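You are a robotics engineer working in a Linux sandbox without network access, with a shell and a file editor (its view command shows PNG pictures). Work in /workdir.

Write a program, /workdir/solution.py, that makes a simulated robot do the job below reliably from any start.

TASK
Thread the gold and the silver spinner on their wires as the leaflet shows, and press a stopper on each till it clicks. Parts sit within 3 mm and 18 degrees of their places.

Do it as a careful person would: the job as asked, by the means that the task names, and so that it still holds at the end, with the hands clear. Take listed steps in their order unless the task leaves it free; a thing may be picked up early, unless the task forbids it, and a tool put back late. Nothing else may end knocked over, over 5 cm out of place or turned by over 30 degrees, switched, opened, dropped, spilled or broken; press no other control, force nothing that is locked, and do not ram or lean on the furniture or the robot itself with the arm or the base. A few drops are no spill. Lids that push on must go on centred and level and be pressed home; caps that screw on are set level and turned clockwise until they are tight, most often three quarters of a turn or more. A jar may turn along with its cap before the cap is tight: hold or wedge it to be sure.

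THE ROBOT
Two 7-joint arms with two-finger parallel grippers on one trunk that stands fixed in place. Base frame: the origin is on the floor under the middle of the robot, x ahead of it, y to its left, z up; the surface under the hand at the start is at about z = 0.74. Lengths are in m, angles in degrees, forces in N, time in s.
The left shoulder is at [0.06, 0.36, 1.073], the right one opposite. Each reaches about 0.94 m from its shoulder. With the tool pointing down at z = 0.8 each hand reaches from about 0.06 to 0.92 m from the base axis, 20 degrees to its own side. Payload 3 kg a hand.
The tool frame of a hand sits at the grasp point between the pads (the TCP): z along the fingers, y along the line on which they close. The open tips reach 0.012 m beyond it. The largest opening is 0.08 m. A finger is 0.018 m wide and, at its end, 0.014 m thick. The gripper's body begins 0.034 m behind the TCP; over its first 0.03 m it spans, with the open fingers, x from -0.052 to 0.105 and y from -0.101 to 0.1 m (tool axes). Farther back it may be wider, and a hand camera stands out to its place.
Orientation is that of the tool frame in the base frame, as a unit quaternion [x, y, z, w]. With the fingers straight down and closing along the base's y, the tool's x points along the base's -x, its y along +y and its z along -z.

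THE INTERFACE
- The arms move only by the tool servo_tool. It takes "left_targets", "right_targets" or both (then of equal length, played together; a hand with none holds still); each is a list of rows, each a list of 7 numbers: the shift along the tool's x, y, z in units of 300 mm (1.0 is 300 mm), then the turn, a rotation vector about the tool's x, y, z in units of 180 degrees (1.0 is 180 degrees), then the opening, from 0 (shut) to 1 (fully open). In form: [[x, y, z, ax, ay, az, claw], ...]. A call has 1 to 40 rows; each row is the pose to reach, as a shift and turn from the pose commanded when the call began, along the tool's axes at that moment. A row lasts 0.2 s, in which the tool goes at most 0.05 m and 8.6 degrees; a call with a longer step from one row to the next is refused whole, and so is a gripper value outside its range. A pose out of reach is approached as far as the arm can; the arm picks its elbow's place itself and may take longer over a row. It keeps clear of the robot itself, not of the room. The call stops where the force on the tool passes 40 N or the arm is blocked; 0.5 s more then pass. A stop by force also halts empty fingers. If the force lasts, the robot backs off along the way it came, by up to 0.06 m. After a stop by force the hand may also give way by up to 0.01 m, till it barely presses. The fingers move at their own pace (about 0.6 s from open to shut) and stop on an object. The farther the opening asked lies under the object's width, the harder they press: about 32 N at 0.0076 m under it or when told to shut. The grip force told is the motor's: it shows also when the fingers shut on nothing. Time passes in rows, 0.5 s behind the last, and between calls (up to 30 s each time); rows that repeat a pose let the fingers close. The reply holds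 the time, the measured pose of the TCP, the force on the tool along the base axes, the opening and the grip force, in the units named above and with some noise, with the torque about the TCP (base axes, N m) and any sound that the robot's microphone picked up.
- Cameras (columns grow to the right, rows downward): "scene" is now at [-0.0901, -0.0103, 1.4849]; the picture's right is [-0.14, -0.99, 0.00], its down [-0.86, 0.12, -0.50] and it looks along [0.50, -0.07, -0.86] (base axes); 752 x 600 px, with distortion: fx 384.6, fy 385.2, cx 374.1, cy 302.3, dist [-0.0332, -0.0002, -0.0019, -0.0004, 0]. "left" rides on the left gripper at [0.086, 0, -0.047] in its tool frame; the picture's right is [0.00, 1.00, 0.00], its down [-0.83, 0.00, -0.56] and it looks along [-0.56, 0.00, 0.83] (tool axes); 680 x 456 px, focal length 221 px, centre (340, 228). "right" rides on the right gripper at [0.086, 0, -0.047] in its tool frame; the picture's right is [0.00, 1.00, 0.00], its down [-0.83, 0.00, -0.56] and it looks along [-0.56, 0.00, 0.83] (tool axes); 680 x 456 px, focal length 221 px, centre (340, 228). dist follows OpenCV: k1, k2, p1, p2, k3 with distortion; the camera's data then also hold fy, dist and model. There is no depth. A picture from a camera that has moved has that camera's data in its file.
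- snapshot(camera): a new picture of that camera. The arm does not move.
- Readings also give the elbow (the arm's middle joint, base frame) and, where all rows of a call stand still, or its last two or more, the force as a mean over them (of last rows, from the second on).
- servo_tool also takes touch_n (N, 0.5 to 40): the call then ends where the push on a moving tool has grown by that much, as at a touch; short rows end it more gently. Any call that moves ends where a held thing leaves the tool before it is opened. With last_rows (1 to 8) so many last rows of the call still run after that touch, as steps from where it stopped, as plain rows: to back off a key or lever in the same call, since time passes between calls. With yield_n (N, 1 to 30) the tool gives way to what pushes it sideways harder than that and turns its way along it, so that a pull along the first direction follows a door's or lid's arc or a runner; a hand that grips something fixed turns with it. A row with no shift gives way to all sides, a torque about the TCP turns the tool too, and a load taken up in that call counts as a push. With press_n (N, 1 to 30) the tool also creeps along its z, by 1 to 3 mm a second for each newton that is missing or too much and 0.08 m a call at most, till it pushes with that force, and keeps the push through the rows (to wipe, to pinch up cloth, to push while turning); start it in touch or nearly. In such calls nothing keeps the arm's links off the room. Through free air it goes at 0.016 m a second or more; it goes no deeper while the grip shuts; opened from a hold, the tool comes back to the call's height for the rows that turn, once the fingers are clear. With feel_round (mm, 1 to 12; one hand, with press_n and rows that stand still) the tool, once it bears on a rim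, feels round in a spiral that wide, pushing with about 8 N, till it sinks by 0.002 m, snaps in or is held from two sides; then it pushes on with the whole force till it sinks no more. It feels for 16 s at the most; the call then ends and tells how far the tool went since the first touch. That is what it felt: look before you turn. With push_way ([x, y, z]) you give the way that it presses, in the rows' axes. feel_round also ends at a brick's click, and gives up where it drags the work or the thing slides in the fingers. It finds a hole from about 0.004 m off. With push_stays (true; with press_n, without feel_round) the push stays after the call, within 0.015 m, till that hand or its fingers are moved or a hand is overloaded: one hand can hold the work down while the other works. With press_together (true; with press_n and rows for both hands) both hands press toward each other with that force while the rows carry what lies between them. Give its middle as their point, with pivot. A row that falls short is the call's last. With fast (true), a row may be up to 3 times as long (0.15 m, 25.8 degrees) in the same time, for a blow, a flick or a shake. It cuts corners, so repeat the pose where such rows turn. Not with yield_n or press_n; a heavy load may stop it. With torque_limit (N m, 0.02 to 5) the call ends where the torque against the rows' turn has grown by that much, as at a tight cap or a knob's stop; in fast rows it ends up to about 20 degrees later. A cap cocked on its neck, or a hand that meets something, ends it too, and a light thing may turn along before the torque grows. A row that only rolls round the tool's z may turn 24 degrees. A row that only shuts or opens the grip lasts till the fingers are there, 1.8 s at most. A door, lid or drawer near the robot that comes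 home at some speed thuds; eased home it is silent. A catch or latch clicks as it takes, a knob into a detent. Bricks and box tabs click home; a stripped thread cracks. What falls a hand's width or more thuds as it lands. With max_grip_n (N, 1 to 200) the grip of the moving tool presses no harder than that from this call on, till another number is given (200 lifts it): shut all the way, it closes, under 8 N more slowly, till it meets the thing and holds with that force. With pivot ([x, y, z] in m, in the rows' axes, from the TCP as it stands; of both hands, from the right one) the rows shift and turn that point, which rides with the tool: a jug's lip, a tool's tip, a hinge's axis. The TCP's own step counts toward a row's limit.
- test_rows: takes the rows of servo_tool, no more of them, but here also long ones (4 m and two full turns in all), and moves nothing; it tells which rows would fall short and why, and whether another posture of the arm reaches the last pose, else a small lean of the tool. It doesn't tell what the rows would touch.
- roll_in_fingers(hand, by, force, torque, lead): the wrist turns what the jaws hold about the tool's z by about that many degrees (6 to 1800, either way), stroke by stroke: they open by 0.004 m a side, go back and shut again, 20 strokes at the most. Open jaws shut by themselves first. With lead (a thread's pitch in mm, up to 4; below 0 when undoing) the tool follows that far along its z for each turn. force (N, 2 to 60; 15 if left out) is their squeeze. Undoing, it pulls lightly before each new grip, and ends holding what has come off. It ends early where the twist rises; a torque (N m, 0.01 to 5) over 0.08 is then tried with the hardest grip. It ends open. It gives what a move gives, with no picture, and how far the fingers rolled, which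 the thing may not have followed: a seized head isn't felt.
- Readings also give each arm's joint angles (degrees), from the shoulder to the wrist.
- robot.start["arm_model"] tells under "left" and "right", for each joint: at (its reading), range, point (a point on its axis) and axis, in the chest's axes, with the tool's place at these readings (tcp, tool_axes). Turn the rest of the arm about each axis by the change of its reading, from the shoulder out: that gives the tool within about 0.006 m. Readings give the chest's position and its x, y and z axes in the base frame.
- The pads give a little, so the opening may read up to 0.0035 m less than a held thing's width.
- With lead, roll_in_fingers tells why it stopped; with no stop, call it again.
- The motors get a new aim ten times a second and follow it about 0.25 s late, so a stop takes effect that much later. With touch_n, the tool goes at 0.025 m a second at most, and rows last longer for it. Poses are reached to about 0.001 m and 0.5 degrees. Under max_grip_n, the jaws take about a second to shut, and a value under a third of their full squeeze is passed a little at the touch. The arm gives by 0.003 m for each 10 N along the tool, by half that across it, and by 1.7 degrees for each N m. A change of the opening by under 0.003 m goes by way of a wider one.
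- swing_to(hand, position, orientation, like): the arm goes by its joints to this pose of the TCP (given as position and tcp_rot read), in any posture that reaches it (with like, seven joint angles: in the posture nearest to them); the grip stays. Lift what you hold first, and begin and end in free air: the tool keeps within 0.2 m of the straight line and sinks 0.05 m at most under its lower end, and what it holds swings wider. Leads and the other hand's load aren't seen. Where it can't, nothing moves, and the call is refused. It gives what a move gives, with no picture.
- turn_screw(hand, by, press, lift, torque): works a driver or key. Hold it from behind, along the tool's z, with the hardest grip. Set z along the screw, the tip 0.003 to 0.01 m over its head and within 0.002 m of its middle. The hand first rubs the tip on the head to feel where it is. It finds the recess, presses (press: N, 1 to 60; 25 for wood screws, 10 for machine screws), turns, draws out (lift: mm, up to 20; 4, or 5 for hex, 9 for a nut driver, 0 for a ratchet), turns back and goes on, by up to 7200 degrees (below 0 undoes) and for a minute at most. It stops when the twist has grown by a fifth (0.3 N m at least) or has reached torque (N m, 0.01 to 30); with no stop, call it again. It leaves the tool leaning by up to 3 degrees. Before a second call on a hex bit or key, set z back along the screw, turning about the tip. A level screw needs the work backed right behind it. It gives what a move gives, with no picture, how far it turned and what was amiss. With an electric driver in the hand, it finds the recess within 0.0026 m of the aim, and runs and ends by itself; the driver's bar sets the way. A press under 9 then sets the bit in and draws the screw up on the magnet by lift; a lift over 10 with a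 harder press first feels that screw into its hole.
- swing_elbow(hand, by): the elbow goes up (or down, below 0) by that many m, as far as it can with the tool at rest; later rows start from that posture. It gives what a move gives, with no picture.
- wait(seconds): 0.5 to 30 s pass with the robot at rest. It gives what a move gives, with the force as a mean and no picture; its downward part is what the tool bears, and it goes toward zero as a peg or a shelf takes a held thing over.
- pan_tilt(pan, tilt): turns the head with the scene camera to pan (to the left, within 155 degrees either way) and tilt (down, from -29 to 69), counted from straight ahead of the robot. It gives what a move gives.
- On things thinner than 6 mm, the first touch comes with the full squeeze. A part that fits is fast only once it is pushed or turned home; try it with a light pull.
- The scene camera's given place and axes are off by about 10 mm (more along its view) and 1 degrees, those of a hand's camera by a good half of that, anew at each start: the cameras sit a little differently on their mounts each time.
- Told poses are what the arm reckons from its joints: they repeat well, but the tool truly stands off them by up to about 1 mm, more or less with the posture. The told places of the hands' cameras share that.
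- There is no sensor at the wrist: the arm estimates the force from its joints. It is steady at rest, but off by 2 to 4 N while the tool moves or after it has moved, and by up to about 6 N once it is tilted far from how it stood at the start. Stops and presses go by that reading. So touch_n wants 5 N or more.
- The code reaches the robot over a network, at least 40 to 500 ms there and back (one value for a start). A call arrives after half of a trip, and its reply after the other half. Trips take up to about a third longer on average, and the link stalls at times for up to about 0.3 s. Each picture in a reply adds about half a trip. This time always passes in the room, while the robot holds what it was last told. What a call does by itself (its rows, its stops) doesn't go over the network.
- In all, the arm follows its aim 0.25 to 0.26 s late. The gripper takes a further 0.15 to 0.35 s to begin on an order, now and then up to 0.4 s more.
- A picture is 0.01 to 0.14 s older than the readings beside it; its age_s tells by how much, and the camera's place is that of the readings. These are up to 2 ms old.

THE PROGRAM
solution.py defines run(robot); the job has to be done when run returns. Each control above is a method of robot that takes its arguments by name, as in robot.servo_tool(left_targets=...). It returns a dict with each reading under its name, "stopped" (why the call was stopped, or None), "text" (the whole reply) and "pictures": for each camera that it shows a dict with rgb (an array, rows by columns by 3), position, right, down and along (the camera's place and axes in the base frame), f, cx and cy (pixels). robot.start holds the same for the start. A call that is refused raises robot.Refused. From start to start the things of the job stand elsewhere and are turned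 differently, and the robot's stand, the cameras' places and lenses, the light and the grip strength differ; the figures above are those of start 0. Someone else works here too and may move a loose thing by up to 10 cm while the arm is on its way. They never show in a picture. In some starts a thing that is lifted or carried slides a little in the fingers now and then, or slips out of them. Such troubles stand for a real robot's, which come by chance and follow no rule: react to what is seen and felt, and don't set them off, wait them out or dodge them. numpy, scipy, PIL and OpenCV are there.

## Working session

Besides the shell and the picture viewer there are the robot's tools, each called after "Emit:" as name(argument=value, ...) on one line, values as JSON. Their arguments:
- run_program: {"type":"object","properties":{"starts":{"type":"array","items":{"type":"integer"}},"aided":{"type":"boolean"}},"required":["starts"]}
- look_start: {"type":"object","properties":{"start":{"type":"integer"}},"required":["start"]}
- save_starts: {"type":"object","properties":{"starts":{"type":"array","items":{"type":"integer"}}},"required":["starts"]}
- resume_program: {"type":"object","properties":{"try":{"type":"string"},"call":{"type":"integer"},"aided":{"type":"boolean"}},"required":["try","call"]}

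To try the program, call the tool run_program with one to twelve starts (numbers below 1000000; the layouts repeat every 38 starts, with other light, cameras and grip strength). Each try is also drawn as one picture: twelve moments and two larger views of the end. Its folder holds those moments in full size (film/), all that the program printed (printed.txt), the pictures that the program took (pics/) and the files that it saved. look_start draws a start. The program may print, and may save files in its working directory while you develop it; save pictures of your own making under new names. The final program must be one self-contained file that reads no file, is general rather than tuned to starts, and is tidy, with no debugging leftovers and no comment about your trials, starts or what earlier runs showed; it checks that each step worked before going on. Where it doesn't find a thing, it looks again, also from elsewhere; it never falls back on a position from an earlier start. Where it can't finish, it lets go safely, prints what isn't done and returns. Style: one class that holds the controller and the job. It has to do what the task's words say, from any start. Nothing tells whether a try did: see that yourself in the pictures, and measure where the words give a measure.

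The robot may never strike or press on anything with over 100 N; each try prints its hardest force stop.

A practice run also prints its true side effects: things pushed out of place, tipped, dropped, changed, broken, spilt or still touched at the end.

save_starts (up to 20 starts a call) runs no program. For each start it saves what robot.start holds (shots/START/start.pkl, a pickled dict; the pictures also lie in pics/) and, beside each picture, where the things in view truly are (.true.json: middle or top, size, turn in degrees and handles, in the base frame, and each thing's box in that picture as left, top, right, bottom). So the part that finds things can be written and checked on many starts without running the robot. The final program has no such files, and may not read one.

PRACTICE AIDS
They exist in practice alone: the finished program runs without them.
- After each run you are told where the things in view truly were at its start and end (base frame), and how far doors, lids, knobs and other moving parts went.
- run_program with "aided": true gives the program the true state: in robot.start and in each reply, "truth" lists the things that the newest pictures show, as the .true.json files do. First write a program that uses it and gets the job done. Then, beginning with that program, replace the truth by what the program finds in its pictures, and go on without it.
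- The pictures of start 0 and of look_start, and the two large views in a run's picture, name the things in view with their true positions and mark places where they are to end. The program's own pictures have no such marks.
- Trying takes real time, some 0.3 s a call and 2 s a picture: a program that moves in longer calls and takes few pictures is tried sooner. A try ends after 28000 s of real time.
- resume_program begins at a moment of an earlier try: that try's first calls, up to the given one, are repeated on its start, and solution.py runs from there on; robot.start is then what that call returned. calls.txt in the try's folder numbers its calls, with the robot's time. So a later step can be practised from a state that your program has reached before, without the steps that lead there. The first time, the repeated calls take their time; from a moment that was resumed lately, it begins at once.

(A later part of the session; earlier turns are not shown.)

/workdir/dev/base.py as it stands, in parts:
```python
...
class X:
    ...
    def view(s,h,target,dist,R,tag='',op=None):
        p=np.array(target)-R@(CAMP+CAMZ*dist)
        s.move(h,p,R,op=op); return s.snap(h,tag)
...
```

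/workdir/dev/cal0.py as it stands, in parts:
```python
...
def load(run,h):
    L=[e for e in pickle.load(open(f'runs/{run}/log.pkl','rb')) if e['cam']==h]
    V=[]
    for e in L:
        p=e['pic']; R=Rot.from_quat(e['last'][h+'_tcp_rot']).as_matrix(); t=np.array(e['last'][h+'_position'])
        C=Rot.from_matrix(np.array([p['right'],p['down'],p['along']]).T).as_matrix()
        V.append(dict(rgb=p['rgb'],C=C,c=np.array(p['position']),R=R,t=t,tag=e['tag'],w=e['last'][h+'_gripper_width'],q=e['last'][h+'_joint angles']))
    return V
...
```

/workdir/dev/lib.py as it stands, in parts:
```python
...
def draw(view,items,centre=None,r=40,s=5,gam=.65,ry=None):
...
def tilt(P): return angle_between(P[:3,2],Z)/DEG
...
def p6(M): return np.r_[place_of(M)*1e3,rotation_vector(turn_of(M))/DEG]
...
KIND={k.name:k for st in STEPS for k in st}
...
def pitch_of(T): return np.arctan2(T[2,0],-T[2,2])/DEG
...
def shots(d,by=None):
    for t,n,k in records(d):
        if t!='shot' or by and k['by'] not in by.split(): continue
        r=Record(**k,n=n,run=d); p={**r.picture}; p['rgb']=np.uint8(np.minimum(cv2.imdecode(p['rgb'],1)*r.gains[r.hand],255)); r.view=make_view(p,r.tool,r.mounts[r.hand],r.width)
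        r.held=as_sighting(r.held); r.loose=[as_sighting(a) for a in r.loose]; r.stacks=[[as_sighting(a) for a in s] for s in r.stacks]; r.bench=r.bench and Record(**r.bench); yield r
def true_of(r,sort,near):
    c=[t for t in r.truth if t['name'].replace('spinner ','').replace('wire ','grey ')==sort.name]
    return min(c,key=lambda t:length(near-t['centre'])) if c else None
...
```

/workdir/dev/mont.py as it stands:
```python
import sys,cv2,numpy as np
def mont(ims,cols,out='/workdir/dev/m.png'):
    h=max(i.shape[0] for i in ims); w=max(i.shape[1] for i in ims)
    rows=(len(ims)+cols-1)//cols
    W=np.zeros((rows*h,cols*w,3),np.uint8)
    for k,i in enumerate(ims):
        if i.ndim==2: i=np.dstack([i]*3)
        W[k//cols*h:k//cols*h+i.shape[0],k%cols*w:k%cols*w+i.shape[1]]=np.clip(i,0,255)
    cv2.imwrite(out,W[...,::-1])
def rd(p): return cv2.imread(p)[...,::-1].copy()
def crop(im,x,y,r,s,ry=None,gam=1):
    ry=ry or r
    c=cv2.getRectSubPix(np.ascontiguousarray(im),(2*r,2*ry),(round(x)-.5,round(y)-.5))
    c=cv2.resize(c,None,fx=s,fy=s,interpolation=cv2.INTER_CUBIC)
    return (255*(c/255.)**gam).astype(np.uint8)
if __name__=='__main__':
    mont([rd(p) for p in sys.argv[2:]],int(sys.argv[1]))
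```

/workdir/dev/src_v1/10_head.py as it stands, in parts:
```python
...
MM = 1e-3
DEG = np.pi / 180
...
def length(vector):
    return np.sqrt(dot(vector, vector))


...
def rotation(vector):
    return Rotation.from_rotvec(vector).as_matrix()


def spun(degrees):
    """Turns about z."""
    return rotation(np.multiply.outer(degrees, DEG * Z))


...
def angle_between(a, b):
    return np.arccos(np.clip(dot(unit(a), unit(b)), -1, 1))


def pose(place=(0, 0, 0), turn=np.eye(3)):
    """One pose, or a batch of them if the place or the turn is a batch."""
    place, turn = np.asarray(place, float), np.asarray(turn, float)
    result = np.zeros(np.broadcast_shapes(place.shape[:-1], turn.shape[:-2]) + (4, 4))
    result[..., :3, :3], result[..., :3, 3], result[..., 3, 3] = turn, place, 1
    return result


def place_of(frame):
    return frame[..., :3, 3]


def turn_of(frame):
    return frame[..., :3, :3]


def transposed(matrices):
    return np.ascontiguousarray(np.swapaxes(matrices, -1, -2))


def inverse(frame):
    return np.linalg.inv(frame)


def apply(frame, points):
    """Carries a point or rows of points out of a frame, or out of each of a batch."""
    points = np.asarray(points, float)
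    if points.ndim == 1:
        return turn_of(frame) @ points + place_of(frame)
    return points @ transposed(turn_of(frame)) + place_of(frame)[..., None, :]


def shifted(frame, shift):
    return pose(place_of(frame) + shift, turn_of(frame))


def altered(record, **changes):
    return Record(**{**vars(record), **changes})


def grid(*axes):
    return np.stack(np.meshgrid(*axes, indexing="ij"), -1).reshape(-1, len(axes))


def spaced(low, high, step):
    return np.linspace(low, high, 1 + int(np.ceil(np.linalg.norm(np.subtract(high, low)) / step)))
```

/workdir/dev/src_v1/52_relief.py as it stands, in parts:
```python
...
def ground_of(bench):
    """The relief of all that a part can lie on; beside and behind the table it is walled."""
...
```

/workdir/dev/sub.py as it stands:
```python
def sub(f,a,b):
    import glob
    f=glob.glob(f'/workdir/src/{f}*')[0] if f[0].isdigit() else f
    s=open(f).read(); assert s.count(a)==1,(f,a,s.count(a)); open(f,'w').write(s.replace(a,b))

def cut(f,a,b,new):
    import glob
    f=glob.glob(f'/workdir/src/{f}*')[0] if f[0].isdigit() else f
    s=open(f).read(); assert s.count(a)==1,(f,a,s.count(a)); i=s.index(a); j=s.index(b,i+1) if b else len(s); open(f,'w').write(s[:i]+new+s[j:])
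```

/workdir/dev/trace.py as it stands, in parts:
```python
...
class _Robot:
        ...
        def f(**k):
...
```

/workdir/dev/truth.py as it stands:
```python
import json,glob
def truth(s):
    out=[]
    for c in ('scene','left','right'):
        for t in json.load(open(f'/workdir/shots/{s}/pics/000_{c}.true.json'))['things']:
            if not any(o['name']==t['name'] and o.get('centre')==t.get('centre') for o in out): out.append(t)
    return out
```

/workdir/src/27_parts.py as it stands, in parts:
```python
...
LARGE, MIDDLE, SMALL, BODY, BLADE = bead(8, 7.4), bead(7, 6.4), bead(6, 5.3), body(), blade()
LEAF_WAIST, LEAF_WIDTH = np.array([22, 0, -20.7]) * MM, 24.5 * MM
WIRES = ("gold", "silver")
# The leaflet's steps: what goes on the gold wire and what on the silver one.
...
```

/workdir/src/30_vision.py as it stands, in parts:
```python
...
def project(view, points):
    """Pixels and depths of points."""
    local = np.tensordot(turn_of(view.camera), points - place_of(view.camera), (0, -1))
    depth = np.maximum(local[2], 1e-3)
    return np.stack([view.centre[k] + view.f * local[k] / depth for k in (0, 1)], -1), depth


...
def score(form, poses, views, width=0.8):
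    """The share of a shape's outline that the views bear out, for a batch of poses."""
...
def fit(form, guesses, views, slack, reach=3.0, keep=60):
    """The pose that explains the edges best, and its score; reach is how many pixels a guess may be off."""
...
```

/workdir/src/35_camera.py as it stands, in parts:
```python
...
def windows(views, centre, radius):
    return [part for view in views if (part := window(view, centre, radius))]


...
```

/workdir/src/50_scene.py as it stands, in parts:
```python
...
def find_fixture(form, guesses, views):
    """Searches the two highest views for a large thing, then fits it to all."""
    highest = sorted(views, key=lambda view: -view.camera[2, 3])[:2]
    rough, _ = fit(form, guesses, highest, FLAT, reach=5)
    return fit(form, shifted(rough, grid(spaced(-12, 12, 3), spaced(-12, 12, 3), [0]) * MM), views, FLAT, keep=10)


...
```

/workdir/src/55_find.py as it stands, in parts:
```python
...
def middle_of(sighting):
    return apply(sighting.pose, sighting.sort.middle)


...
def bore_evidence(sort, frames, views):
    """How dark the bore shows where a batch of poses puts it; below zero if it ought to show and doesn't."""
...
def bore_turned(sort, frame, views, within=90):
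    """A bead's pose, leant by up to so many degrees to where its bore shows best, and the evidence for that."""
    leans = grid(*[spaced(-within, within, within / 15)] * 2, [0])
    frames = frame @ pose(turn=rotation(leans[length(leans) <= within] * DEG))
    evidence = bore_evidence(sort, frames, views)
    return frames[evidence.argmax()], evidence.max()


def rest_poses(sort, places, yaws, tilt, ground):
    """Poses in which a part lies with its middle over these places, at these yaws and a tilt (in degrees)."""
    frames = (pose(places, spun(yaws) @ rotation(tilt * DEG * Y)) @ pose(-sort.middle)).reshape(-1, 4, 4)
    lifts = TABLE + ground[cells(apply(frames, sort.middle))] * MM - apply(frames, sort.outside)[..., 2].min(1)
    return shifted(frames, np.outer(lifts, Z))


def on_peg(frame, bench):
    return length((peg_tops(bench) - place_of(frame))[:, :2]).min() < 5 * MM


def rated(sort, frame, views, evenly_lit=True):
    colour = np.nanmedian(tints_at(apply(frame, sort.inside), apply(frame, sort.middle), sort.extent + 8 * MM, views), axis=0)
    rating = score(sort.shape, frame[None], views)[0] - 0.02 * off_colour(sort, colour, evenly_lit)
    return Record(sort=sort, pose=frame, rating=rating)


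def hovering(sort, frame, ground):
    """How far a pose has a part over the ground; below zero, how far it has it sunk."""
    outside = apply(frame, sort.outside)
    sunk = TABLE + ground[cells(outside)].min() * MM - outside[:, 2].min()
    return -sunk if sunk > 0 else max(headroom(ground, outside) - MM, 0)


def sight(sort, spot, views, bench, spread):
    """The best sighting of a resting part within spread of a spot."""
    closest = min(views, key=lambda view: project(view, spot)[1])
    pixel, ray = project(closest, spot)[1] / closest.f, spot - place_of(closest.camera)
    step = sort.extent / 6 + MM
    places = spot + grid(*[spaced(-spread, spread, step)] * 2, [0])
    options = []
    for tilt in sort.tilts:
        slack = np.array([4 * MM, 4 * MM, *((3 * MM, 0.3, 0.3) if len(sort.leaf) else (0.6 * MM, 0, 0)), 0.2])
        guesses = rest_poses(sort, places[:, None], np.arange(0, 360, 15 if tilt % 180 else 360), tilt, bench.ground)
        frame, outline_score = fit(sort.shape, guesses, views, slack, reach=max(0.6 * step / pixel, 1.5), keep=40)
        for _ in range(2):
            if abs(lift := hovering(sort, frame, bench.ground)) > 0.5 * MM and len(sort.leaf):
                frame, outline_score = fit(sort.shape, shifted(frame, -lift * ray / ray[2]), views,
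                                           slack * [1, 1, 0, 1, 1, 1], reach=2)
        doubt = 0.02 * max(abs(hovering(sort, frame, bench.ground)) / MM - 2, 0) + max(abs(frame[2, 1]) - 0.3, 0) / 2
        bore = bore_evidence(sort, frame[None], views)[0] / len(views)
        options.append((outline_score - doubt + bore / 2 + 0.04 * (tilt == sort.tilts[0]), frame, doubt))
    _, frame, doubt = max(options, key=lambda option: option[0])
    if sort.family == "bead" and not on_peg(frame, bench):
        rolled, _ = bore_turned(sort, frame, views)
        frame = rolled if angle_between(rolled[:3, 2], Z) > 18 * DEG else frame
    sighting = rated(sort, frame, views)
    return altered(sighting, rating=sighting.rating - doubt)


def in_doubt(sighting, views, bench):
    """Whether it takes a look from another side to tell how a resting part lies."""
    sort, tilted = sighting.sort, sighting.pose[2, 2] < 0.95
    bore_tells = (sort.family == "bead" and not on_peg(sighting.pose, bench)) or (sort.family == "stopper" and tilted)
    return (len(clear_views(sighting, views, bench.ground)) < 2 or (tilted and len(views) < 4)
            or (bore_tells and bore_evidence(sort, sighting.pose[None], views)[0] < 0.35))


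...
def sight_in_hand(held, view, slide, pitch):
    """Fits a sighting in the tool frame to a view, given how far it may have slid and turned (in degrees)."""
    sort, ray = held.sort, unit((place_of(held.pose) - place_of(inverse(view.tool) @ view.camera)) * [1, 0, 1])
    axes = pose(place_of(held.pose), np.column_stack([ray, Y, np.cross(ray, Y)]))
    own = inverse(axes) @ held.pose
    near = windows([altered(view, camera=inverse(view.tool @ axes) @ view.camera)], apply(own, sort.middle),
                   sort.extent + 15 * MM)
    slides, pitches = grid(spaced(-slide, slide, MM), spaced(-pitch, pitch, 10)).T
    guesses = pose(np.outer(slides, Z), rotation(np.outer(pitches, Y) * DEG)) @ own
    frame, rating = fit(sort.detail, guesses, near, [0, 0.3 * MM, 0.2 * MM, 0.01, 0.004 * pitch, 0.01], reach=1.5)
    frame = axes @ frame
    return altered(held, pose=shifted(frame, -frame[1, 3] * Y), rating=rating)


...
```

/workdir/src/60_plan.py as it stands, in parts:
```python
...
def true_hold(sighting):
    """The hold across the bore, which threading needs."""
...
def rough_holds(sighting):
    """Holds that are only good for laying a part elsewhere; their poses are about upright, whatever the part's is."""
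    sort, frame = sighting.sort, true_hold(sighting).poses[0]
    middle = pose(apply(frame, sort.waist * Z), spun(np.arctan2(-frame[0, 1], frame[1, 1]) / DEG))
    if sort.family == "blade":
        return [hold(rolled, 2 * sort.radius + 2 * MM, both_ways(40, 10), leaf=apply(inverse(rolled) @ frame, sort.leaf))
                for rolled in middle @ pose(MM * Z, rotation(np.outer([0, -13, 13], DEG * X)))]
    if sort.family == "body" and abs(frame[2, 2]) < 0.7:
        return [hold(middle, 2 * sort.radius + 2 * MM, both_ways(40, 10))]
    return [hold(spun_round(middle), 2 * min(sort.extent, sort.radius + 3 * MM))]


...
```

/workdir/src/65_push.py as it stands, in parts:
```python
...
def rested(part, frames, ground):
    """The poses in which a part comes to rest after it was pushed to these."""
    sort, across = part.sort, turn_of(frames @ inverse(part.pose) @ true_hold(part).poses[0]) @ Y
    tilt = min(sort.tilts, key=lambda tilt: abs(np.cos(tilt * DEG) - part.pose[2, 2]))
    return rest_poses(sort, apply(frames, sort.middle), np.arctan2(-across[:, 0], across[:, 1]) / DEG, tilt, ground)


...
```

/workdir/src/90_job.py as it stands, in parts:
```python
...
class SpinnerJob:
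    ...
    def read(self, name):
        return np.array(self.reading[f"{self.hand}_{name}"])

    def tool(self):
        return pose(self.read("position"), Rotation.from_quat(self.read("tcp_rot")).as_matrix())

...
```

View /workdir/dev/m.png

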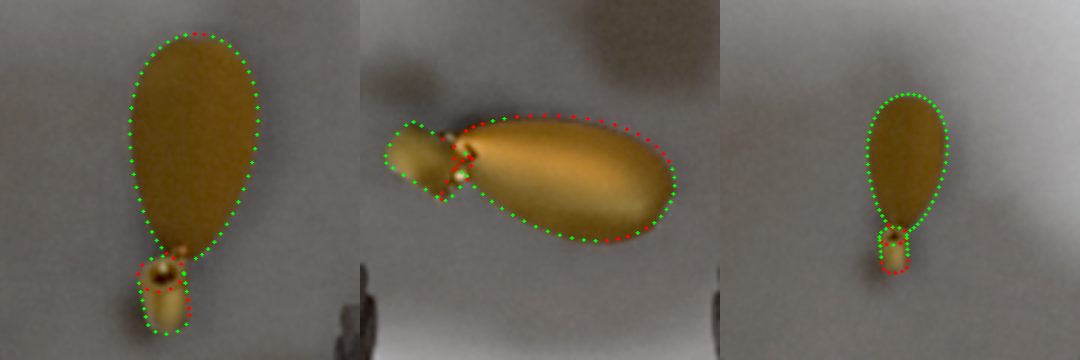

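```bash
cd /workdir && cat > /tmp/e1.py <<'EOF'
import sys; sys.path.insert(0,'/workdir/dev')
from sub import *
sub('55','''def rest_poses(sort, places, yaws, tilt, ground):
    """Poses in which a part lies with its middle over these places, at these yaws and a tilt (in degrees)."""
    frames = (pose(places, spun(yaws) @ rotation(tilt * DEG * Y)) @ pose(-sort.middle)).reshape(-1, 4, 4)
''','''def rest_poses(sort, places, yaws, rolls, tilt, ground):
    """Poses in which a part lies with its middle over these places, turned by these angles (in degrees)."""
    turns = spun(yaws) @ rotation(np.multiply.outer(rolls, DEG * X)) @ rotation(tilt * DEG * Y)
    frames = (pose(places, turns) @ pose(-sort.middle)).reshape(-1, 4, 4)
''')
sub('55','''        guesses = rest_poses(sort, places[:, None], np.arange(0, 360, 15 if tilt % 180 else 360), tilt, bench.ground)
''','''        angles = grid(np.arange(0, 360, 15 if tilt % 180 else 360), [0, -ROLL, ROLL] if len(sort.leaf) else [0])
        guesses = rest_poses(sort, places[:, None], *angles.T, tilt, bench.ground)
''')
sub('65','/ DEG, tilt, ground)','/ DEG, 0, tilt, ground)')
sub('27','''LEAF_WAIST, LEAF_WIDTH = np.array([22, 0, -20.7]) * MM, 24.5 * MM
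''','''LEAF_WAIST = np.array([22, 0, -20.7]) * MM
ROLL = 14  # the degrees by which a resting blade may lean to either side
''')
sub('55','''    slides, pitches = grid(spaced(-slide, slide, MM), spaced(-pitch, pitch, 10)).T
    guesses = pose(np.outer(slides, Z), rotation(np.outer(pitches, Y) * DEG)) @ own
''','''    spin = 20 * bool(len(sort.leaf))
    slides, pitches, spins = grid(spaced(-slide, slide, MM), spaced(-pitch, pitch, 10), spaced(-spin, spin, 2.5)).T
    guesses = pose(np.outer(slides, Z), rotation(np.outer(pitches, Y) * DEG)) @ own @ pose(turn=spun(spins))
''')
EOF
python /tmp/e1.py; export OMP_NUM_THREADS=1; cat > dev/blade2.py <<'EOF'
exec(open('/workdir/dev/lib.py').read())
G=pickle.load(open('dev/blades.pkl','rb')); E=[]
for g in G:
    t=g['t']; k=KIND[g['name']]; V=[Record(**v) for v in g['views']]; b=Record(**g['bench']); b.ground=ground_of(b); c=np.array(t['centre'])
    for n in (4,7):
      for off in ([1.5,-1.5,0],[-2,.5,0]):
        s=sight(k,c+np.array(off)*MM,V[:n],b,5*MM); e=(middle_of(s)-c)*1e3; E.append(e)
        if length(e)>2 or abs(tilt(s.pose)-t['tilt'])>4: print(g['run'][9:],g['n'],n,t['tilt'],'%.2f'%s.rating,s.pose[2,:3],e)
print(np.median(np.abs(E),0))
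EOF
cat > dev/hand2.py <<'EOF'
exec(open('/workdir/dev/lib.py').read())
ims=[]
for d in sorted(glob.glob('runs/02[35]*')):
    seen=None
    for r in shots(d[5:],'aim'):
        if r.held.sort.family!='blade': continue
        if seen!=r.held.sort.name: seen=r.held.sort.name; continue
        F=[sight_in_hand(r.held,r.view,*f) for f in ((MM,0),(6*MM,0),(6*MM,20))]; t=true_of(r,r.held.sort,place_of(r.tool)); e=lambda s:((apply(r.tool,middle_of(s))-t['centre'])@turn_of(r.tool)*1e3).round(1)
        print(d[14:],r.n,'p%d'%pitch_of(r.tool),e(r.held),' | '.join('%.2f %.1f'%(f.rating,1e3*length(place_of(f.pose-r.held.pose))) for f in F),e(F[1]),'spin %.0f'%p6(inverse(r.held.pose)@F[1].pose)[5])
EOF
python dev/blade2.py & python dev/hand2.py; wait
```

```text
11 548 p29 [0.3 0.8 0.5] 0.29 0.2 | 0.29 0.2 | 0.37 1.0 [0.2 2.  0.4] spin 5
11 606 p39 [-0.2 -0.1  0.4] 0.41 0.2 | 0.41 0.2 | 0.42 0.2 [-0.1 -2.5  0.3] spin -10
13 411 p49 [ 0.   0.9 -0.2] 0.45 0.8 | 0.45 0.8 | 0.46 0.2 [-0.4  0.4 -0.9] spin -2
13 569 p30 [1.5 0.6 0.3] 0.32 0.2 | 0.32 0.2 | 0.34 0.2 [1.4 0.  0.1] spin -3
15 559 p-40 [-0.8  0.7  0.1] 0.47 0.2 | 0.47 0.2 | 0.47 0.0 [-0.7 -0.5  0.2] spin 5
16 436 p39 [-0.3 -0.5  0.3] 0.35 0.8 | 0.35 0.8 | 0.31 0.1 [-0.4  3.  -0.1] spin 15
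16 497 p-30 [ 0.  -0.5  0.6] 0.50 0.2 | 0.50 0.2 | 0.50 0.8 [-0.1  0.3  0.4] spin -3
20 414 p40 [ 0.1 -0.   0.3] 0.22 0.1 | 0.22 0.1 | 0.23 0.9 [0.5 4.  0.6] spin 17
20 620 p-30 [-1.3 -0.7 -0.2] 0.56 1.0 | 0.56 1.0 | 0.58 0.8 [-0.8 -0.7  0.7] spin -0
24 472 p-40 [ 0.3 -0.1  0.6] 0.61 0.1 | 0.61 0.1 | 0.61 0.1 [ 0.3 -0.1  0.6] spin -0
24 529 p-49 [-0.9  0.6  0.9] 0.50 0.8 | 0.50 0.8 | 0.49 0.9 [-1.4  1.   0.2] spin -2
26 401 p39 [-0.6  0.9  0.1] 0.36 0.1 | 0.36 0.1 | 0.41 0.1 [-0.5  3.2  0.1] spin 10
26 459 p-50 [-0.2  0.3  1.8] 0.39 0.1 | 0.39 0.1 | 0.40 0.0 [-0.3  0.3  1.7] spin 0
27 414 p39 [-1.2  0.2  0.6] 0.37 0.3 | 0.37 0.3 | 0.41 0.1 [-1.3  0.8  0.3] spin 3
27 486 p20 [ 0.   0.2 -0.1] 0.32 0.8 | 0.32 0.8 | 0.34 0.8 [ 0.3 -3.8 -0.5] spin -17
28 446 p-40 [-0.2 -0.6 -1. ] 0.50 0.3 | 0.50 0.3 | 0.67 0.8 [-0.1  0.6 -0.7] spin -7
28 505 p-39 [-1.   0.8  1.3] 0.47 0.1 | 0.47 0.1 | 0.47 0.9 [-1.   0.3  1.2] spin 2
3 527 p-80 [-0.1  1.3  2.3] 0.41 0.1 | 0.41 0.1 | 0.47 0.9 [ 0.  -0.3  2. ] spin -7
3 533 p-80 [0.  1.  2.1] 0.39 0.2 | 0.39 0.2 | 0.48 0.9 [ 0.2 -0.7  1.9] spin -7
3 539 p-79 [0.1 0.9 1.8] 0.37 0.0 | 0.37 0.0 | 0.46 0.9 [ 0.1 -0.   1.7] spin -3
3 588 p-89 [-1.8 -0.8  2.1] 0.48 0.7 | 0.48 0.7 | 0.51 0.2 [-1.4 -0.4  2.7] spin 1
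3 596 p-89 [-1.8 -1.   1.7] 0.48 0.2 | 0.48 0.2 | 0.51 0.2 [-1.7 -0.7  1.9] spin 1
3 604 p-90 [-1.6 -1.6  1.1] 0.46 0.2 | 0.46 0.2 | 0.51 0.2 [-1.5 -0.9  1.3] spin 3
3 612 p-90 [-1.9 -1.1  1.7] 0.43 0.3 | 0.43 0.3 | 0.51 0.7 [-1.8 -0.6  1.9] spin 1
3 678 p-79 [0.2 0.8 1. ] 0.51 0.1 | 0.51 0.1 | 0.52 0.1 [0.3 0.3 1. ] spin -2
3 686 p-79 [0.4 0.7 0.4] 0.48 0.1 | 0.48 0.1 | 0.49 0.2 [0.4 0.4 0.4] spin -1
3 694 p-79 [0.3 1.3 0.9] 0.48 0.3 | 0.48 0.3 | 0.49 0.3 [0.5 0.2 0.9] spin -5
3 701 p-79 [-0.4  0.9  0.1] 0.50 0.3 | 0.50 0.3 | 0.50 0.6 [-0.3  0.   0.2] spin -3
3 750 p-90 [-1.5  0.1  1.5] 0.50 0.2 | 0.50 0.2 | 0.54 0.1 [-1.3 -1.2  1.6] spin -7
3 758 p-90 [-1.9  0.8  1.5] 0.50 0.3 | 0.50 0.3 | 0.54 0.2 [-1.7 -0.6  1.7] spin -7
3 766 p-89 [-1.4  1.4  2. ] 0.48 0.8 | 0.48 0.8 | 0.53 0.2 [-0.9 -0.2  2.6] spin -7
3 774 p-90 [-1.7  0.6  1.4] 0.44 0.9 | 0.44 0.9 | 0.53 0.3 [-1.2 -1.   2.1] spin -7
3 823 p-69 [ 0.2 -0.8  0.8] 0.50 0.1 | 0.50 0.1 | 0.54 0.1 [0.4 0.  0.8] spin 4
3 831 p-69 [ 0.2 -0.6  0.8] 0.49 0.8 | 0.49 0.8 | 0.52 0.0 [ 0.6 -0.1  1.4] spin 1
3 839 p-69 [ 0.4 -1.2  1. ] 0.52 0.8 | 0.52 0.8 | 0.53 0.1 [ 0.8 -0.6  1.6] spin 1
3 847 p-69 [ 0.2 -1.4  1.5] 0.53 0.8 | 0.53 0.8 | 0.52 0.8 [ 0.6 -0.4  2.1] spin 3
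3 900 p99 [-1.5 -0.7 -0.1] 0.43 0.9 | 0.43 0.9 | 0.43 0.9 [-1.8 -5.4 -1.6] spin 20
3 902 p99 [-1.  -0.9 -0.5] 0.40 0.8 | 0.40 0.8 | 0.41 0.8 [-1.4 -5.7 -2. ] spin 20
4 479 p-39 [-1.2  0.3  0.6] 0.60 0.1 | 0.60 0.1 | 0.62 0.0 [-1.1  0.2  0.7] spin 0
4 595 p-39 [-0.3  0.5  0.2] 0.55 0.0 | 0.55 0.0 | 0.63 0.9 [-0.3  0.5  0.2] spin -0
6 420 p49 [ 0.3 -0.2  1. ] 0.40 0.9 | 0.40 0.9 | 0.43 0.7 [-0.2 -1.4  0.2] spin -5
6 560 p40 [-0.7  0.3 -0.4] 0.45 0.0 | 0.45 0.0 | 0.44 0.0 [-0.4 -2.6 -0.1] spin -12
15 948 p-40 [-0.7 -0.1 -0.1] 0.54 0.1 | 0.54 0.1 | 0.54 0.0 [-0.7  0.3 -0.1] spin -2
16 534 p39 [-1.2 -0.2  0.3] 0.29 0.8 | 0.29 0.8 | 0.33 1.0 [-1.1  4.4  0.1] spin 20
16 595 p-30 [-0.4  0.2  0.8] 0.50 0.0 | 0.50 0.0 | 0.51 0.8 [-0.4  0.6  0.8] spin -2
3 676 p-90 [ 0.8 -0.7 -0.5] 0.35 1.2 | 0.33 1.2 | 0.37 1.9 [1.5 0.2 0.3] spin 5
3 888 p29 [1.1 0.6 2.4] 0.42 1.4 | 0.47 1.8 | 0.47 1.8 [-0.   4.7  0.9] spin 18
35 637 p-49 [-0.1 -1.7  0.1] 0.42 0.6 | 0.42 0.6 | 0.50 1.0 [ 0.2 -0.5  0.6] spin -5
35 723 p-29 [ 0.8 -0.2  1.6] 0.44 0.9 | 0.44 1.0 | 0.49 1.9 [ 0.3 -0.5  0.8] spin 2
37 414 p-39 [-0.5  0.2  0. ] 0.54 0.7 | 0.54 0.7 | 0.60 0.1 [-0.1  0.1  0.6] spin 0
7 421 p-79 [-0.1  0.3  0.5] 0.41 0.1 | 0.41 0.1 | 0.45 0.1 [-0.1  0.2  0.4] spin -0
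7 502 p-39 [ 0.3 -0.8  0.2] 0.47 0.6 | 0.47 0.6 | 0.54 2.0 [-0.1 -0.1 -0.2] spin -4
4 381 4 52 0.47 [-0.89 -0.01 -0.45] [0.05 1.04 8.31]
4 381 4 52 0.47 [-0.89 -0.   -0.46] [-0.01  1.09  8.32]
4 381 7 52 0.47 [-0.89 -0.01 -0.45] [0.05 1.04 8.31]
4 381 7 52 0.47 [-0.89 -0.   -0.46] [-0.01  1.09  8.32]
3 639 7 120 0.44 [-0.89  0.27 -0.36] [-1.72  0.73  0.27]
3 639 7 120 0.44 [-0.89  0.27 -0.36] [-1.72  0.73  0.27]
35 686 7 40 0.37 [0.58 0.01 0.81] [-0.17 -0.1  -0.29]
[0.34 0.3  0.4 ]
```

```bash
cd /workdir && awk '$1>=300 && $1<=700' runs/025_start3/out.txt | grep fit_jig | tail -8 | cut -c1-100; awk '$1>=440 && $1<=860' runs/023_start3/out.txt | grep -E "fit_jig|creep" | tail -22 | cut -c1-100;  awk '$1>=350 && $1<=450' runs/025_start7/out.txt | grep -E "fit_jig|creep" | cut -c1-100; cat src/30_vision.py | sed -n 1,110p
```

```text
 334   479 fit_jig True 0.63 [ 704.1 -129.6  740. ] t0 y4 
 380   548 fit_jig True 0.63 [ 703.7 -128.4  740. ] t0 y4 
 382   550 fit_jig True 0.66 [ 703.6 -128.3  740. ] t0 y4 
 396   572 fit_jig True 0.77 [ 704.2 -129.   740. ] t0 y4 
 674   957 fit_jig True 0.48 [ 704.4 -128.4  740. ] t0 y3 
 676   959 fit_jig True 0.55 [ 704.2 -128.1  740. ] t0 y3 
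 691   984 fit_jig True 0.68 [ 703.4 -127.7  740. ] t0 y4 
 697   995 fit_jig True 0.78 [ 704.1 -128.   740. ] t0 y4 
 524   921 fit_jig False 0.15 [ 703.9 -129.6  740. ] t0 y4 
 530   933 fit_jig False 0.15 [ 703.9 -129.6  740. ] t0 y4 
 536   944 fit_jig False 0.14 [ 703.9 -129.6  740. ] t0 y4 
 542   955 fit_jig False 0.15 [ 703.9 -129.6  740. ] t0 y4 
 592  1026 fit_jig False 0.20 [ 703.9 -129.6  740. ] t0 y4 
 600  1040 fit_jig False 0.16 [ 703.9 -129.6  740. ] t0 y4 
 608  1053 fit_jig False 0.18 [ 703.9 -129.6  740. ] t0 y4 
 616  1066 fit_jig False 0.13 [ 703.9 -129.6  740. ] t0 y4 
 682  1163 fit_jig False 0.16 [ 703.9 -129.6  740. ] t0 y4 
 690  1177 fit_jig False 0.17 [ 703.9 -129.6  740. ] t0 y4 
 697  1189 fit_jig False 0.22 [ 703.9 -129.6  740. ] t0 y4 
 704  1202 fit_jig False 0.14 [ 703.9 -129.6  740. ] t0 y4 
 754  1273 fit_jig False 0.17 [ 703.9 -129.6  740. ] t0 y4 
 762  1287 fit_jig False 0.16 [ 703.9 -129.6  740. ] t0 y4 
 770  1300 fit_jig False 0.14 [ 703.9 -129.6  740. ] t0 y4 
 778  1314 fit_jig False 0.17 [ 703.9 -129.6  740. ] t0 y4 
 827  1382 fit_jig False 0.30 [ 703.9 -129.6  740. ] t0 y4 
 835  1394 fit_jig False 0.27 [ 703.9 -129.6  740. ] t0 y4 
 843  1407 fit_jig False 0.27 [ 703.9 -129.6  740. ] t0 y4 
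 851  1420 fit_jig False 0.24 [ 703.9 -129.6  740. ] t0 y4 
 362   544 fit_jig True 0.64 [691.7  48.  740. ] t0 y-179 
 364   547 fit_jig True 0.65 [691.8  47.9 740. ] t0 y-179 
 371   558 creep True 895.4:0/0 893.3:0/1 891.3:-0/0 889.4:-0/2 886.9:-1/1
 379   569 fit_jig True 0.56 [691.8  47.8 740. ] t0 y-179 
 419   634 fit_jig True 0.47 [691.5  48.  740. ] t0 y-179 
 421   637 fit_jig True 0.29 [691.4  47.6 740. ] t0 y-180 
 427   646 creep True 886.4:0/0 884.5:1/1 882.6:0/2 880.5:0/1 878.4:1/1
 436   662 fit_jig True 0.48 [691.   47.3 740. ] t0 y-180 
 449   692 fit_jig True 0.74 [691.8  47.3 740. ] t0 y-179 
# ---------------------------------------------------------------- fitting shapes to pictures
# A view: rgb, camera (pose; x right, y down, z along), f, centre, hidden (a mask), and the marks found in it.

DIRECTIONS = 12


def project(view, points):
    """Pixels and depths of points."""
    local = np.tensordot(turn_of(view.camera), points - place_of(view.camera), (0, -1))
    depth = np.maximum(local[2], 1e-3)
    return np.stack([view.centre[k] + view.f * local[k] / depth for k in (0, 1)], -1), depth


def pixel_index(view, pixels):
    """Row and column of pixels, and whether they show the scene."""
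    rows, columns = view.hidden.shape
    row = np.clip(np.rint(pixels[..., 1]), 0, rows - 1).astype(int)
    column = np.clip(np.rint(pixels[..., 0]), 0, columns - 1).astype(int)
    return row, column, ~view.hidden[row, column]


def in_picture(view, points):
    return pixel_index(view, project(view, points)[0])[2]


def pictured(form, frame, view):
    """As much of a shape as a view has in its picture."""
    creases, flanks = (rows[in_picture(view, apply(frame, rows[:, :3]))] for rows in (form.creases, form.flanks))
    return altered(form, creases=creases, flanks=flanks)


def grain_of(response):
    size = np.linalg.norm(np.atleast_3d(response)[::2, ::2], axis=-1)
    return max(np.sqrt(np.mean(size[size <= np.percentile(size, 70)] ** 2)), 2.0)


def edge_field(smooth):
    """The strength and direction of steps in brightness and colour."""
    slopes = [cv2.Sobel(smooth, -1, *order) for order in ((1, 0), (0, 1))]
    opponents = np.float32([[0.58, 0.58, 0.58], [1.3, 0, -1.3], [0.75, -1.5, 0.75]]) / grain_of(slopes[0])
    across, down = (cv2.transform(slope, opponents) for slope in slopes)
    a, b = (across ** 2 - down ** 2).sum(2), 2 * (across * down).sum(2)
    return np.sqrt(np.hypot(a, b)), np.arctan2(b, a) / 2


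def stripe_field(smooth):
    """The strength and direction of thin dark lines."""
    xx, xy, yy = (cv2.Sobel(smooth.sum(2), -1, *order) for order in ((2, 0), (1, 1), (0, 2)))
    return np.minimum(xx + yy, np.hypot(xx - yy, 2 * xy)).clip(0) / grain_of(xx), np.arctan2(2 * xy, xx - yy) / 2


def find_marks(rgb, field):
    """The crests of a field as rows of (column, row, weight) and, for each direction, a map of the nearest one."""
    strength, angle = field(cv2.GaussianBlur(rgb.astype(np.float32), (0, 0), 0.8))
    row, column = np.indices(strength.shape, dtype=np.float32)
    cosine, sine = np.cos(angle), np.sin(angle)
    ahead, behind, far_ahead, far_behind = (
        cv2.remap(strength, column + step * cosine, row + step * sine, cv2.INTER_LINEAR) for step in (1, -1, 3, -3))
    crisp = strength - 1.3 * np.minimum(far_ahead, far_behind)
    peak = (strength > ahead) & (strength >= behind) & (crisp > 2.2)
    offset = 0.5 * (ahead - behind)[peak] / (2 * strength - ahead - behind)[peak]
    rows = np.stack([column[peak] + offset * cosine[peak], row[peak] + offset * sine[peak],
                     crisp[peak] / (crisp[peak] + 3)], 1)
    number = np.cumsum(peak).reshape(peak.shape)
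    nearest = np.zeros((DIRECTIONS, *peak.shape), np.min_scalar_type(len(rows)))
    for k in range(DIRECTIONS):
        alike = peak & (np.abs(np.cos(angle - k * np.pi / DIRECTIONS)) > np.cos(21 * DEG))
        closest = ndimage.distance_transform_edt(~alike, return_distances=False, return_indices=True)
        nearest[k] = (number * alike)[tuple(closest)]
    return np.vstack([np.zeros(3), rows]), nearest


def nearest_marks(view, field, index):
    if field not in view.marks:
        view.marks[field] = find_marks(view.rgb, field)
    rows, nearest = view.marks[field]
    return rows.take(nearest[tuple(index)], axis=0)


def match(form, poses, view, width):
    """Pairs a shape's outline with a view's marks; width is the reach of a pairing in pixels."""
    points, normals, seen = outline(form, poses, place_of(view.camera))
    pixels, depth = project(view, points)
    row, column, shown = pixel_index(view, pixels)
    flat = normals @ view.camera[:3, :2]
    scale = length(flat) + 1e-12
    direction = np.rint(np.arctan2(flat[..., 1], flat[..., 0]) * DIRECTIONS / np.pi).astype(int) % DIRECTIONS
    index = np.array([direction, row, column])
    marks = nearest_marks(view, edge_field, index)
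    if form.stripes:
        marks[:, :form.stripes] = nearest_marks(view, stripe_field, index[..., :form.stripes])
    gap = marks[..., :2] - pixels
    miss = dot(gap, flat) / scale
    aside = np.maximum(dot(gap, gap) - miss ** 2 - 0.5, 0)
    support = (seen & shown) * marks[..., 2] * np.exp(-(miss ** 2 + 0.5 * aside) / (2 * width ** 2))
    return Record(points=points, pull=normals * (view.f / (depth * scale))[..., None], miss=miss,
                  support=support, seen=seen, shown=seen & shown)


def score(form, poses, views, width=0.8):
    """The share of a shape's outline that the views bear out, for a batch of poses."""
    support, count = np.zeros(len(poses)), np.zeros(len(poses))
    for view in views:
        for start in range(0, len(poses), 500):
            batch = slice(start, start + 500)
            pairs = match(form, poses[batch], view, width)
            support[batch] += pairs.support.sum(1)
            count[batch] += pairs.shown.sum(1) + 0.1 * pairs.seen.sum(1) / len(views)
    return support / np.maximum(count, 1)
```

```bash
cd /workdir && cat > /tmp/e1.py <<'EOF'
import sys; sys.path.insert(0,'/workdir/dev')
from sub import *
cut('55','def sight(sort, spot','def in_doubt(','''def fit_at_rest(sort, tilt, spot, views, ground, spread):
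    """The pose and score of a part that lies at about a tilt within spread of a spot.

    A blade may also lean on something, and is sought a second time closely round the first find.
    """
    closest = min(views, key=lambda view: project(view, spot)[1])
    pixel, ray = project(closest, spot)[1] / closest.f, spot - place_of(closest.camera)
    step, is_blade = sort.extent / 6 + MM, sort.family == "blade"
    slack = np.array([4 * MM, 4 * MM, *((3 * MM, 0.3, 0.3) if is_blade else (0.6 * MM, 0, 0)), 0.2])
    rolls, yaws = [0, -ROLL, ROLL] if is_blade else [0], np.arange(0, 360, 15 if tilt % 180 else 360)
    guesses = rest_poses(sort, spot + square(spread, step)[:, None], *grid(yaws, rolls).T, tilt, ground)
    frame, quality = fit(sort.shape, guesses, views, slack, reach=max(0.6 * step / pixel, 1.5), keep=40)
    if is_blade:
        places, yaws = apply(frame, sort.middle) + square(3 * MM, 1.5 * MM), yaw_of(frame) + spaced(-16, 16, 4)
        guesses = rest_poses(sort, places[:, None], *grid(yaws, rolls).T, tilt, ground)
        frame, quality = fit(sort.shape, [frame, *guesses], views, slack, reach=max(MM / pixel, 1.5), keep=20)
    for _ in range(2 * is_blade):
        if abs(lift := hovering(sort, frame, ground)) > 0.5 * MM:
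            frame, quality = fit(sort.shape, shifted(frame, -lift * ray / ray[2]), views, slack * [1, 1, 0, 1, 1, 1], reach=2)
    return frame, quality


def sight(sort, spot, views, bench, spread):
    """The best sighting of a resting part within spread of a spot."""
    options = []
    for tilt in sort.tilts:
        frame, quality = fit_at_rest(sort, tilt, spot, views, bench.ground, spread)
        doubt = 0.02 * max(abs(hovering(sort, frame, bench.ground)) / MM - 2, 0) + max(abs(frame[2, 1]) - 0.3, 0) / 2
        bore = bore_evidence(sort, frame[None], views)[0] / len(views)
        options.append((quality - doubt + bore / 2 + 0.04 * (tilt == sort.tilts[0]), frame, doubt))
    _, frame, doubt = max(options, key=lambda option: option[0])
    if sort.family == "bead" and not on_peg(frame, bench):
        rolled, _ = bore_turned(sort, frame, views)
        frame = rolled if angle_between(rolled[:3, 2], Z) > 18 * DEG else frame
    sighting = rated(sort, frame, views)
    return altered(sighting, rating=sighting.rating - doubt)


''')
sub('10','''def transposed(''','''def yaw_of(frame):
    """The degrees by which a frame's y is turned about the vertical."""
    return np.arctan2(-frame[..., 0, 1], frame[..., 1, 1]) / DEG


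def transposed(''')
open('/workdir/src/10_head.py','a').write('''def square(half, step):
    """Points that fill a level square."""
    return grid(*[spaced(-half, half, step)] * 2, [0])


''')
sub('55','grid(*[spaced(-within, within, within / 15)] * 2, [0])','square(within, within / 15)')
sub('50','grid(spaced(-12, 12, 3), spaced(-12, 12, 3), [0]) * MM','square(12, 3) * MM')
sub('60','spun(np.arctan2(-frame[0, 1], frame[1, 1]) / DEG)','spun(yaw_of(frame))')
sub('65','sort, across = part.sort, turn_of(frames @ inverse(part.pose) @ true_hold(part).poses[0]) @ Y','sort, yaws = part.sort, yaw_of(frames @ inverse(part.pose) @ true_hold(part).poses[0])')
sub('65','np.arctan2(-across[:, 0], across[:, 1]) / DEG','yaws')
EOF
python /tmp/e1.py; export OMP_NUM_THREADS=1; python dev/blade2.py &
cat > /tmp/a.py <<'EOF'
exec(open('/workdir/dev/lib.py').read())
ims=[]
for r in shots('025_start3','aim'):
    if r.n!=676: continue
    h=r.held; k=h.sort; V=windows([altered(r.view,camera=inverse(r.tool)@r.view.camera)],middle_of(h),k.extent+20*MM)
    x,z,p,s=grid(spaced(-6,6,1.5),spaced(-6,6,1.5),spaced(-20,20,5),spaced(-20,20,5)).T
    G=pose(place_of(h.pose)+(np.outer(x,X)+np.outer(z,Z))*MM,rotation(np.outer(p,Y)*DEG)@turn_of(h.pose)@spun(s))
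    F,sc=fit(k.detail,G,V,[MM,.3*MM,MM,.03,.08,.03],reach=2); print(sc,place_of(h.pose)*1e3,place_of(F)*1e3,p6(inverse(h.pose)@F))
    ims+=[draw(r.view,[(k.detail,r.tool@P)],apply(r.tool,place_of(h.pose)),r=50,s=4) for P in (h.pose,F)]
mont(ims,2)
EOF
python /tmp/a.py; wait
```

```text
0.41171220655533725 [1.38 0.   4.59] [ 7.6  -0.01  3.55] [ -1.02   0.17  -6.21  -3.67 -16.13   3.93]
4 381 4 52 0.47 [-0.89 -0.01 -0.45] [0.04 1.06 8.32]
4 381 4 52 0.47 [-0.89 -0.   -0.45] [0.04 1.06 8.32]
4 381 7 52 0.47 [-0.89 -0.01 -0.45] [0.04 1.06 8.32]
4 381 7 52 0.47 [-0.89 -0.   -0.45] [0.04 1.06 8.32]
3 639 7 120 0.44 [-0.89  0.27 -0.36] [-1.7   0.73  0.19]
3 639 7 120 0.44 [-0.89  0.27 -0.37] [-1.7   0.73  0.19]
7 386 7 120 0.27 [ 0.44 -0.    0.9 ] [ 0.01 -0.33  0.5 ]
7 386 7 120 0.27 [ 0.44 -0.    0.9 ] [ 0.01 -0.33  0.5 ]
[0.34 0.3  0.4 ]
```

View /workdir/dev/m.png

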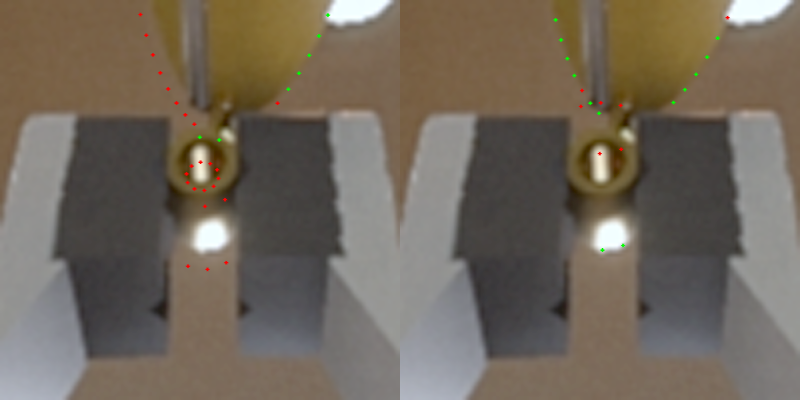

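```bash
cd /workdir && cat > /tmp/e1.py <<'EOF'
import sys; sys.path.insert(0,'/workdir/dev')
from sub import *
sub('55','''    for _ in range(2 * is_blade):
        if abs(lift := hovering(sort, frame, ground)) > 0.5 * MM:
            frame, quality = fit(sort.shape, shifted(frame, -lift * ray / ray[2]), views, slack * [1, 1, 0, 1, 1, 1], reach=2)
    return frame, quality
''','''    grounded = frame, quality
    for _ in range(2 * is_blade):
        if abs(lift := hovering(sort, grounded[0], ground)) > 0.5 * MM:
            grounded = fit(sort.shape, shifted(grounded[0], -lift * ray / ray[2]), views, slack * [1, 1, 0, 1, 1, 1], reach=2)
    return grounded if grounded[1] > quality - 0.05 else (frame, quality)
''')
sub('55','''    spin = 20 * bool(len(sort.leaf))
''','''    spin = pitch * (sort.family == "blade")
''')
EOF
python /tmp/e1.py; export OMP_NUM_THREADS=1; python dev/blade2.py &
cat > /tmp/a.py <<'EOF'
exec(open('/workdir/dev/lib.py').read())
G=pickle.load(open('dev/blades.pkl','rb')); ims=[]
for g in G:
    if g['n'] not in (639,386,381): continue
    t=g['t']; k=KIND[g['name']]; V=[Record(**v) for v in g['views']]; b=Record(**g['bench']); b.ground=ground_of(b); c=np.array(t['centre'])
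    for T in k.tilts:
        F,q=fit_at_rest(k,T,c+[.0015,-.0015,0],V,b.ground,.005); print(g['n'],T,'%.2f'%q,F[2,:3],'hov %.1f'%(1e3*hovering(k,F,b.ground)),'bore %.2f'%(bore_evidence(k,F[None],V)[0]/len(V)),np.array([score(k.shape,F[None],[v])[0] for v in V]))
        if g['n']!=639: ims+=[draw(v,[(k.shape,F)],apply(F,k.middle),r=55,s=2) for v in V[1:6]]
mont(ims,5)
EOF
python /tmp/a.py; wait
```

```text
381 -40 0.29 [ 0.67 -0.26  0.7 ] hov 0.0 bore -0.65 [0.25 0.24 0.18 0.41]
381 120 0.48 [-0.89 -0.01 -0.45] hov 0.0 bore 0.04 [0.5  0.48 0.36 0.44]
639 -40 0.51 [0.55 0.18 0.82] hov -5.7 bore -0.28 [0.61 0.55 0.43 0.1  0.58 0.54 0.47]
639 120 0.58 [-0.85  0.24 -0.47] hov -1.2 bore 0.45 [0.61 0.59 0.57 0.38 0.53 0.54 0.55]
386 -40 0.47 [ 0.57 -0.02  0.82] hov -4.1 bore -0.19 [0.53 0.51 0.47 0.13 0.43 0.48 0.48]
386 120 0.49 [-0.85 -0.23 -0.48] hov -0.3 bore -0.32 [0.51 0.48 0.46 0.35 0.44 0.46 0.44]
4 381 4 52 0.47 [-0.89 -0.01 -0.45] [0.04 1.06 8.32]
4 381 4 52 0.47 [-0.89 -0.   -0.45] [0.04 1.06 8.32]
4 381 7 52 0.47 [-0.89 -0.01 -0.45] [0.04 1.06 8.32]
4 381 7 52 0.47 [-0.89 -0.   -0.45] [0.04 1.06 8.32]
7 386 7 120 0.29 [ 0.57 -0.02  0.82] [-0.62 -0.59 -4.47]
7 386 7 120 0.29 [ 0.57 -0.02  0.82] [-0.62 -0.59 -4.47]
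[0.34 0.3  0.41]
```

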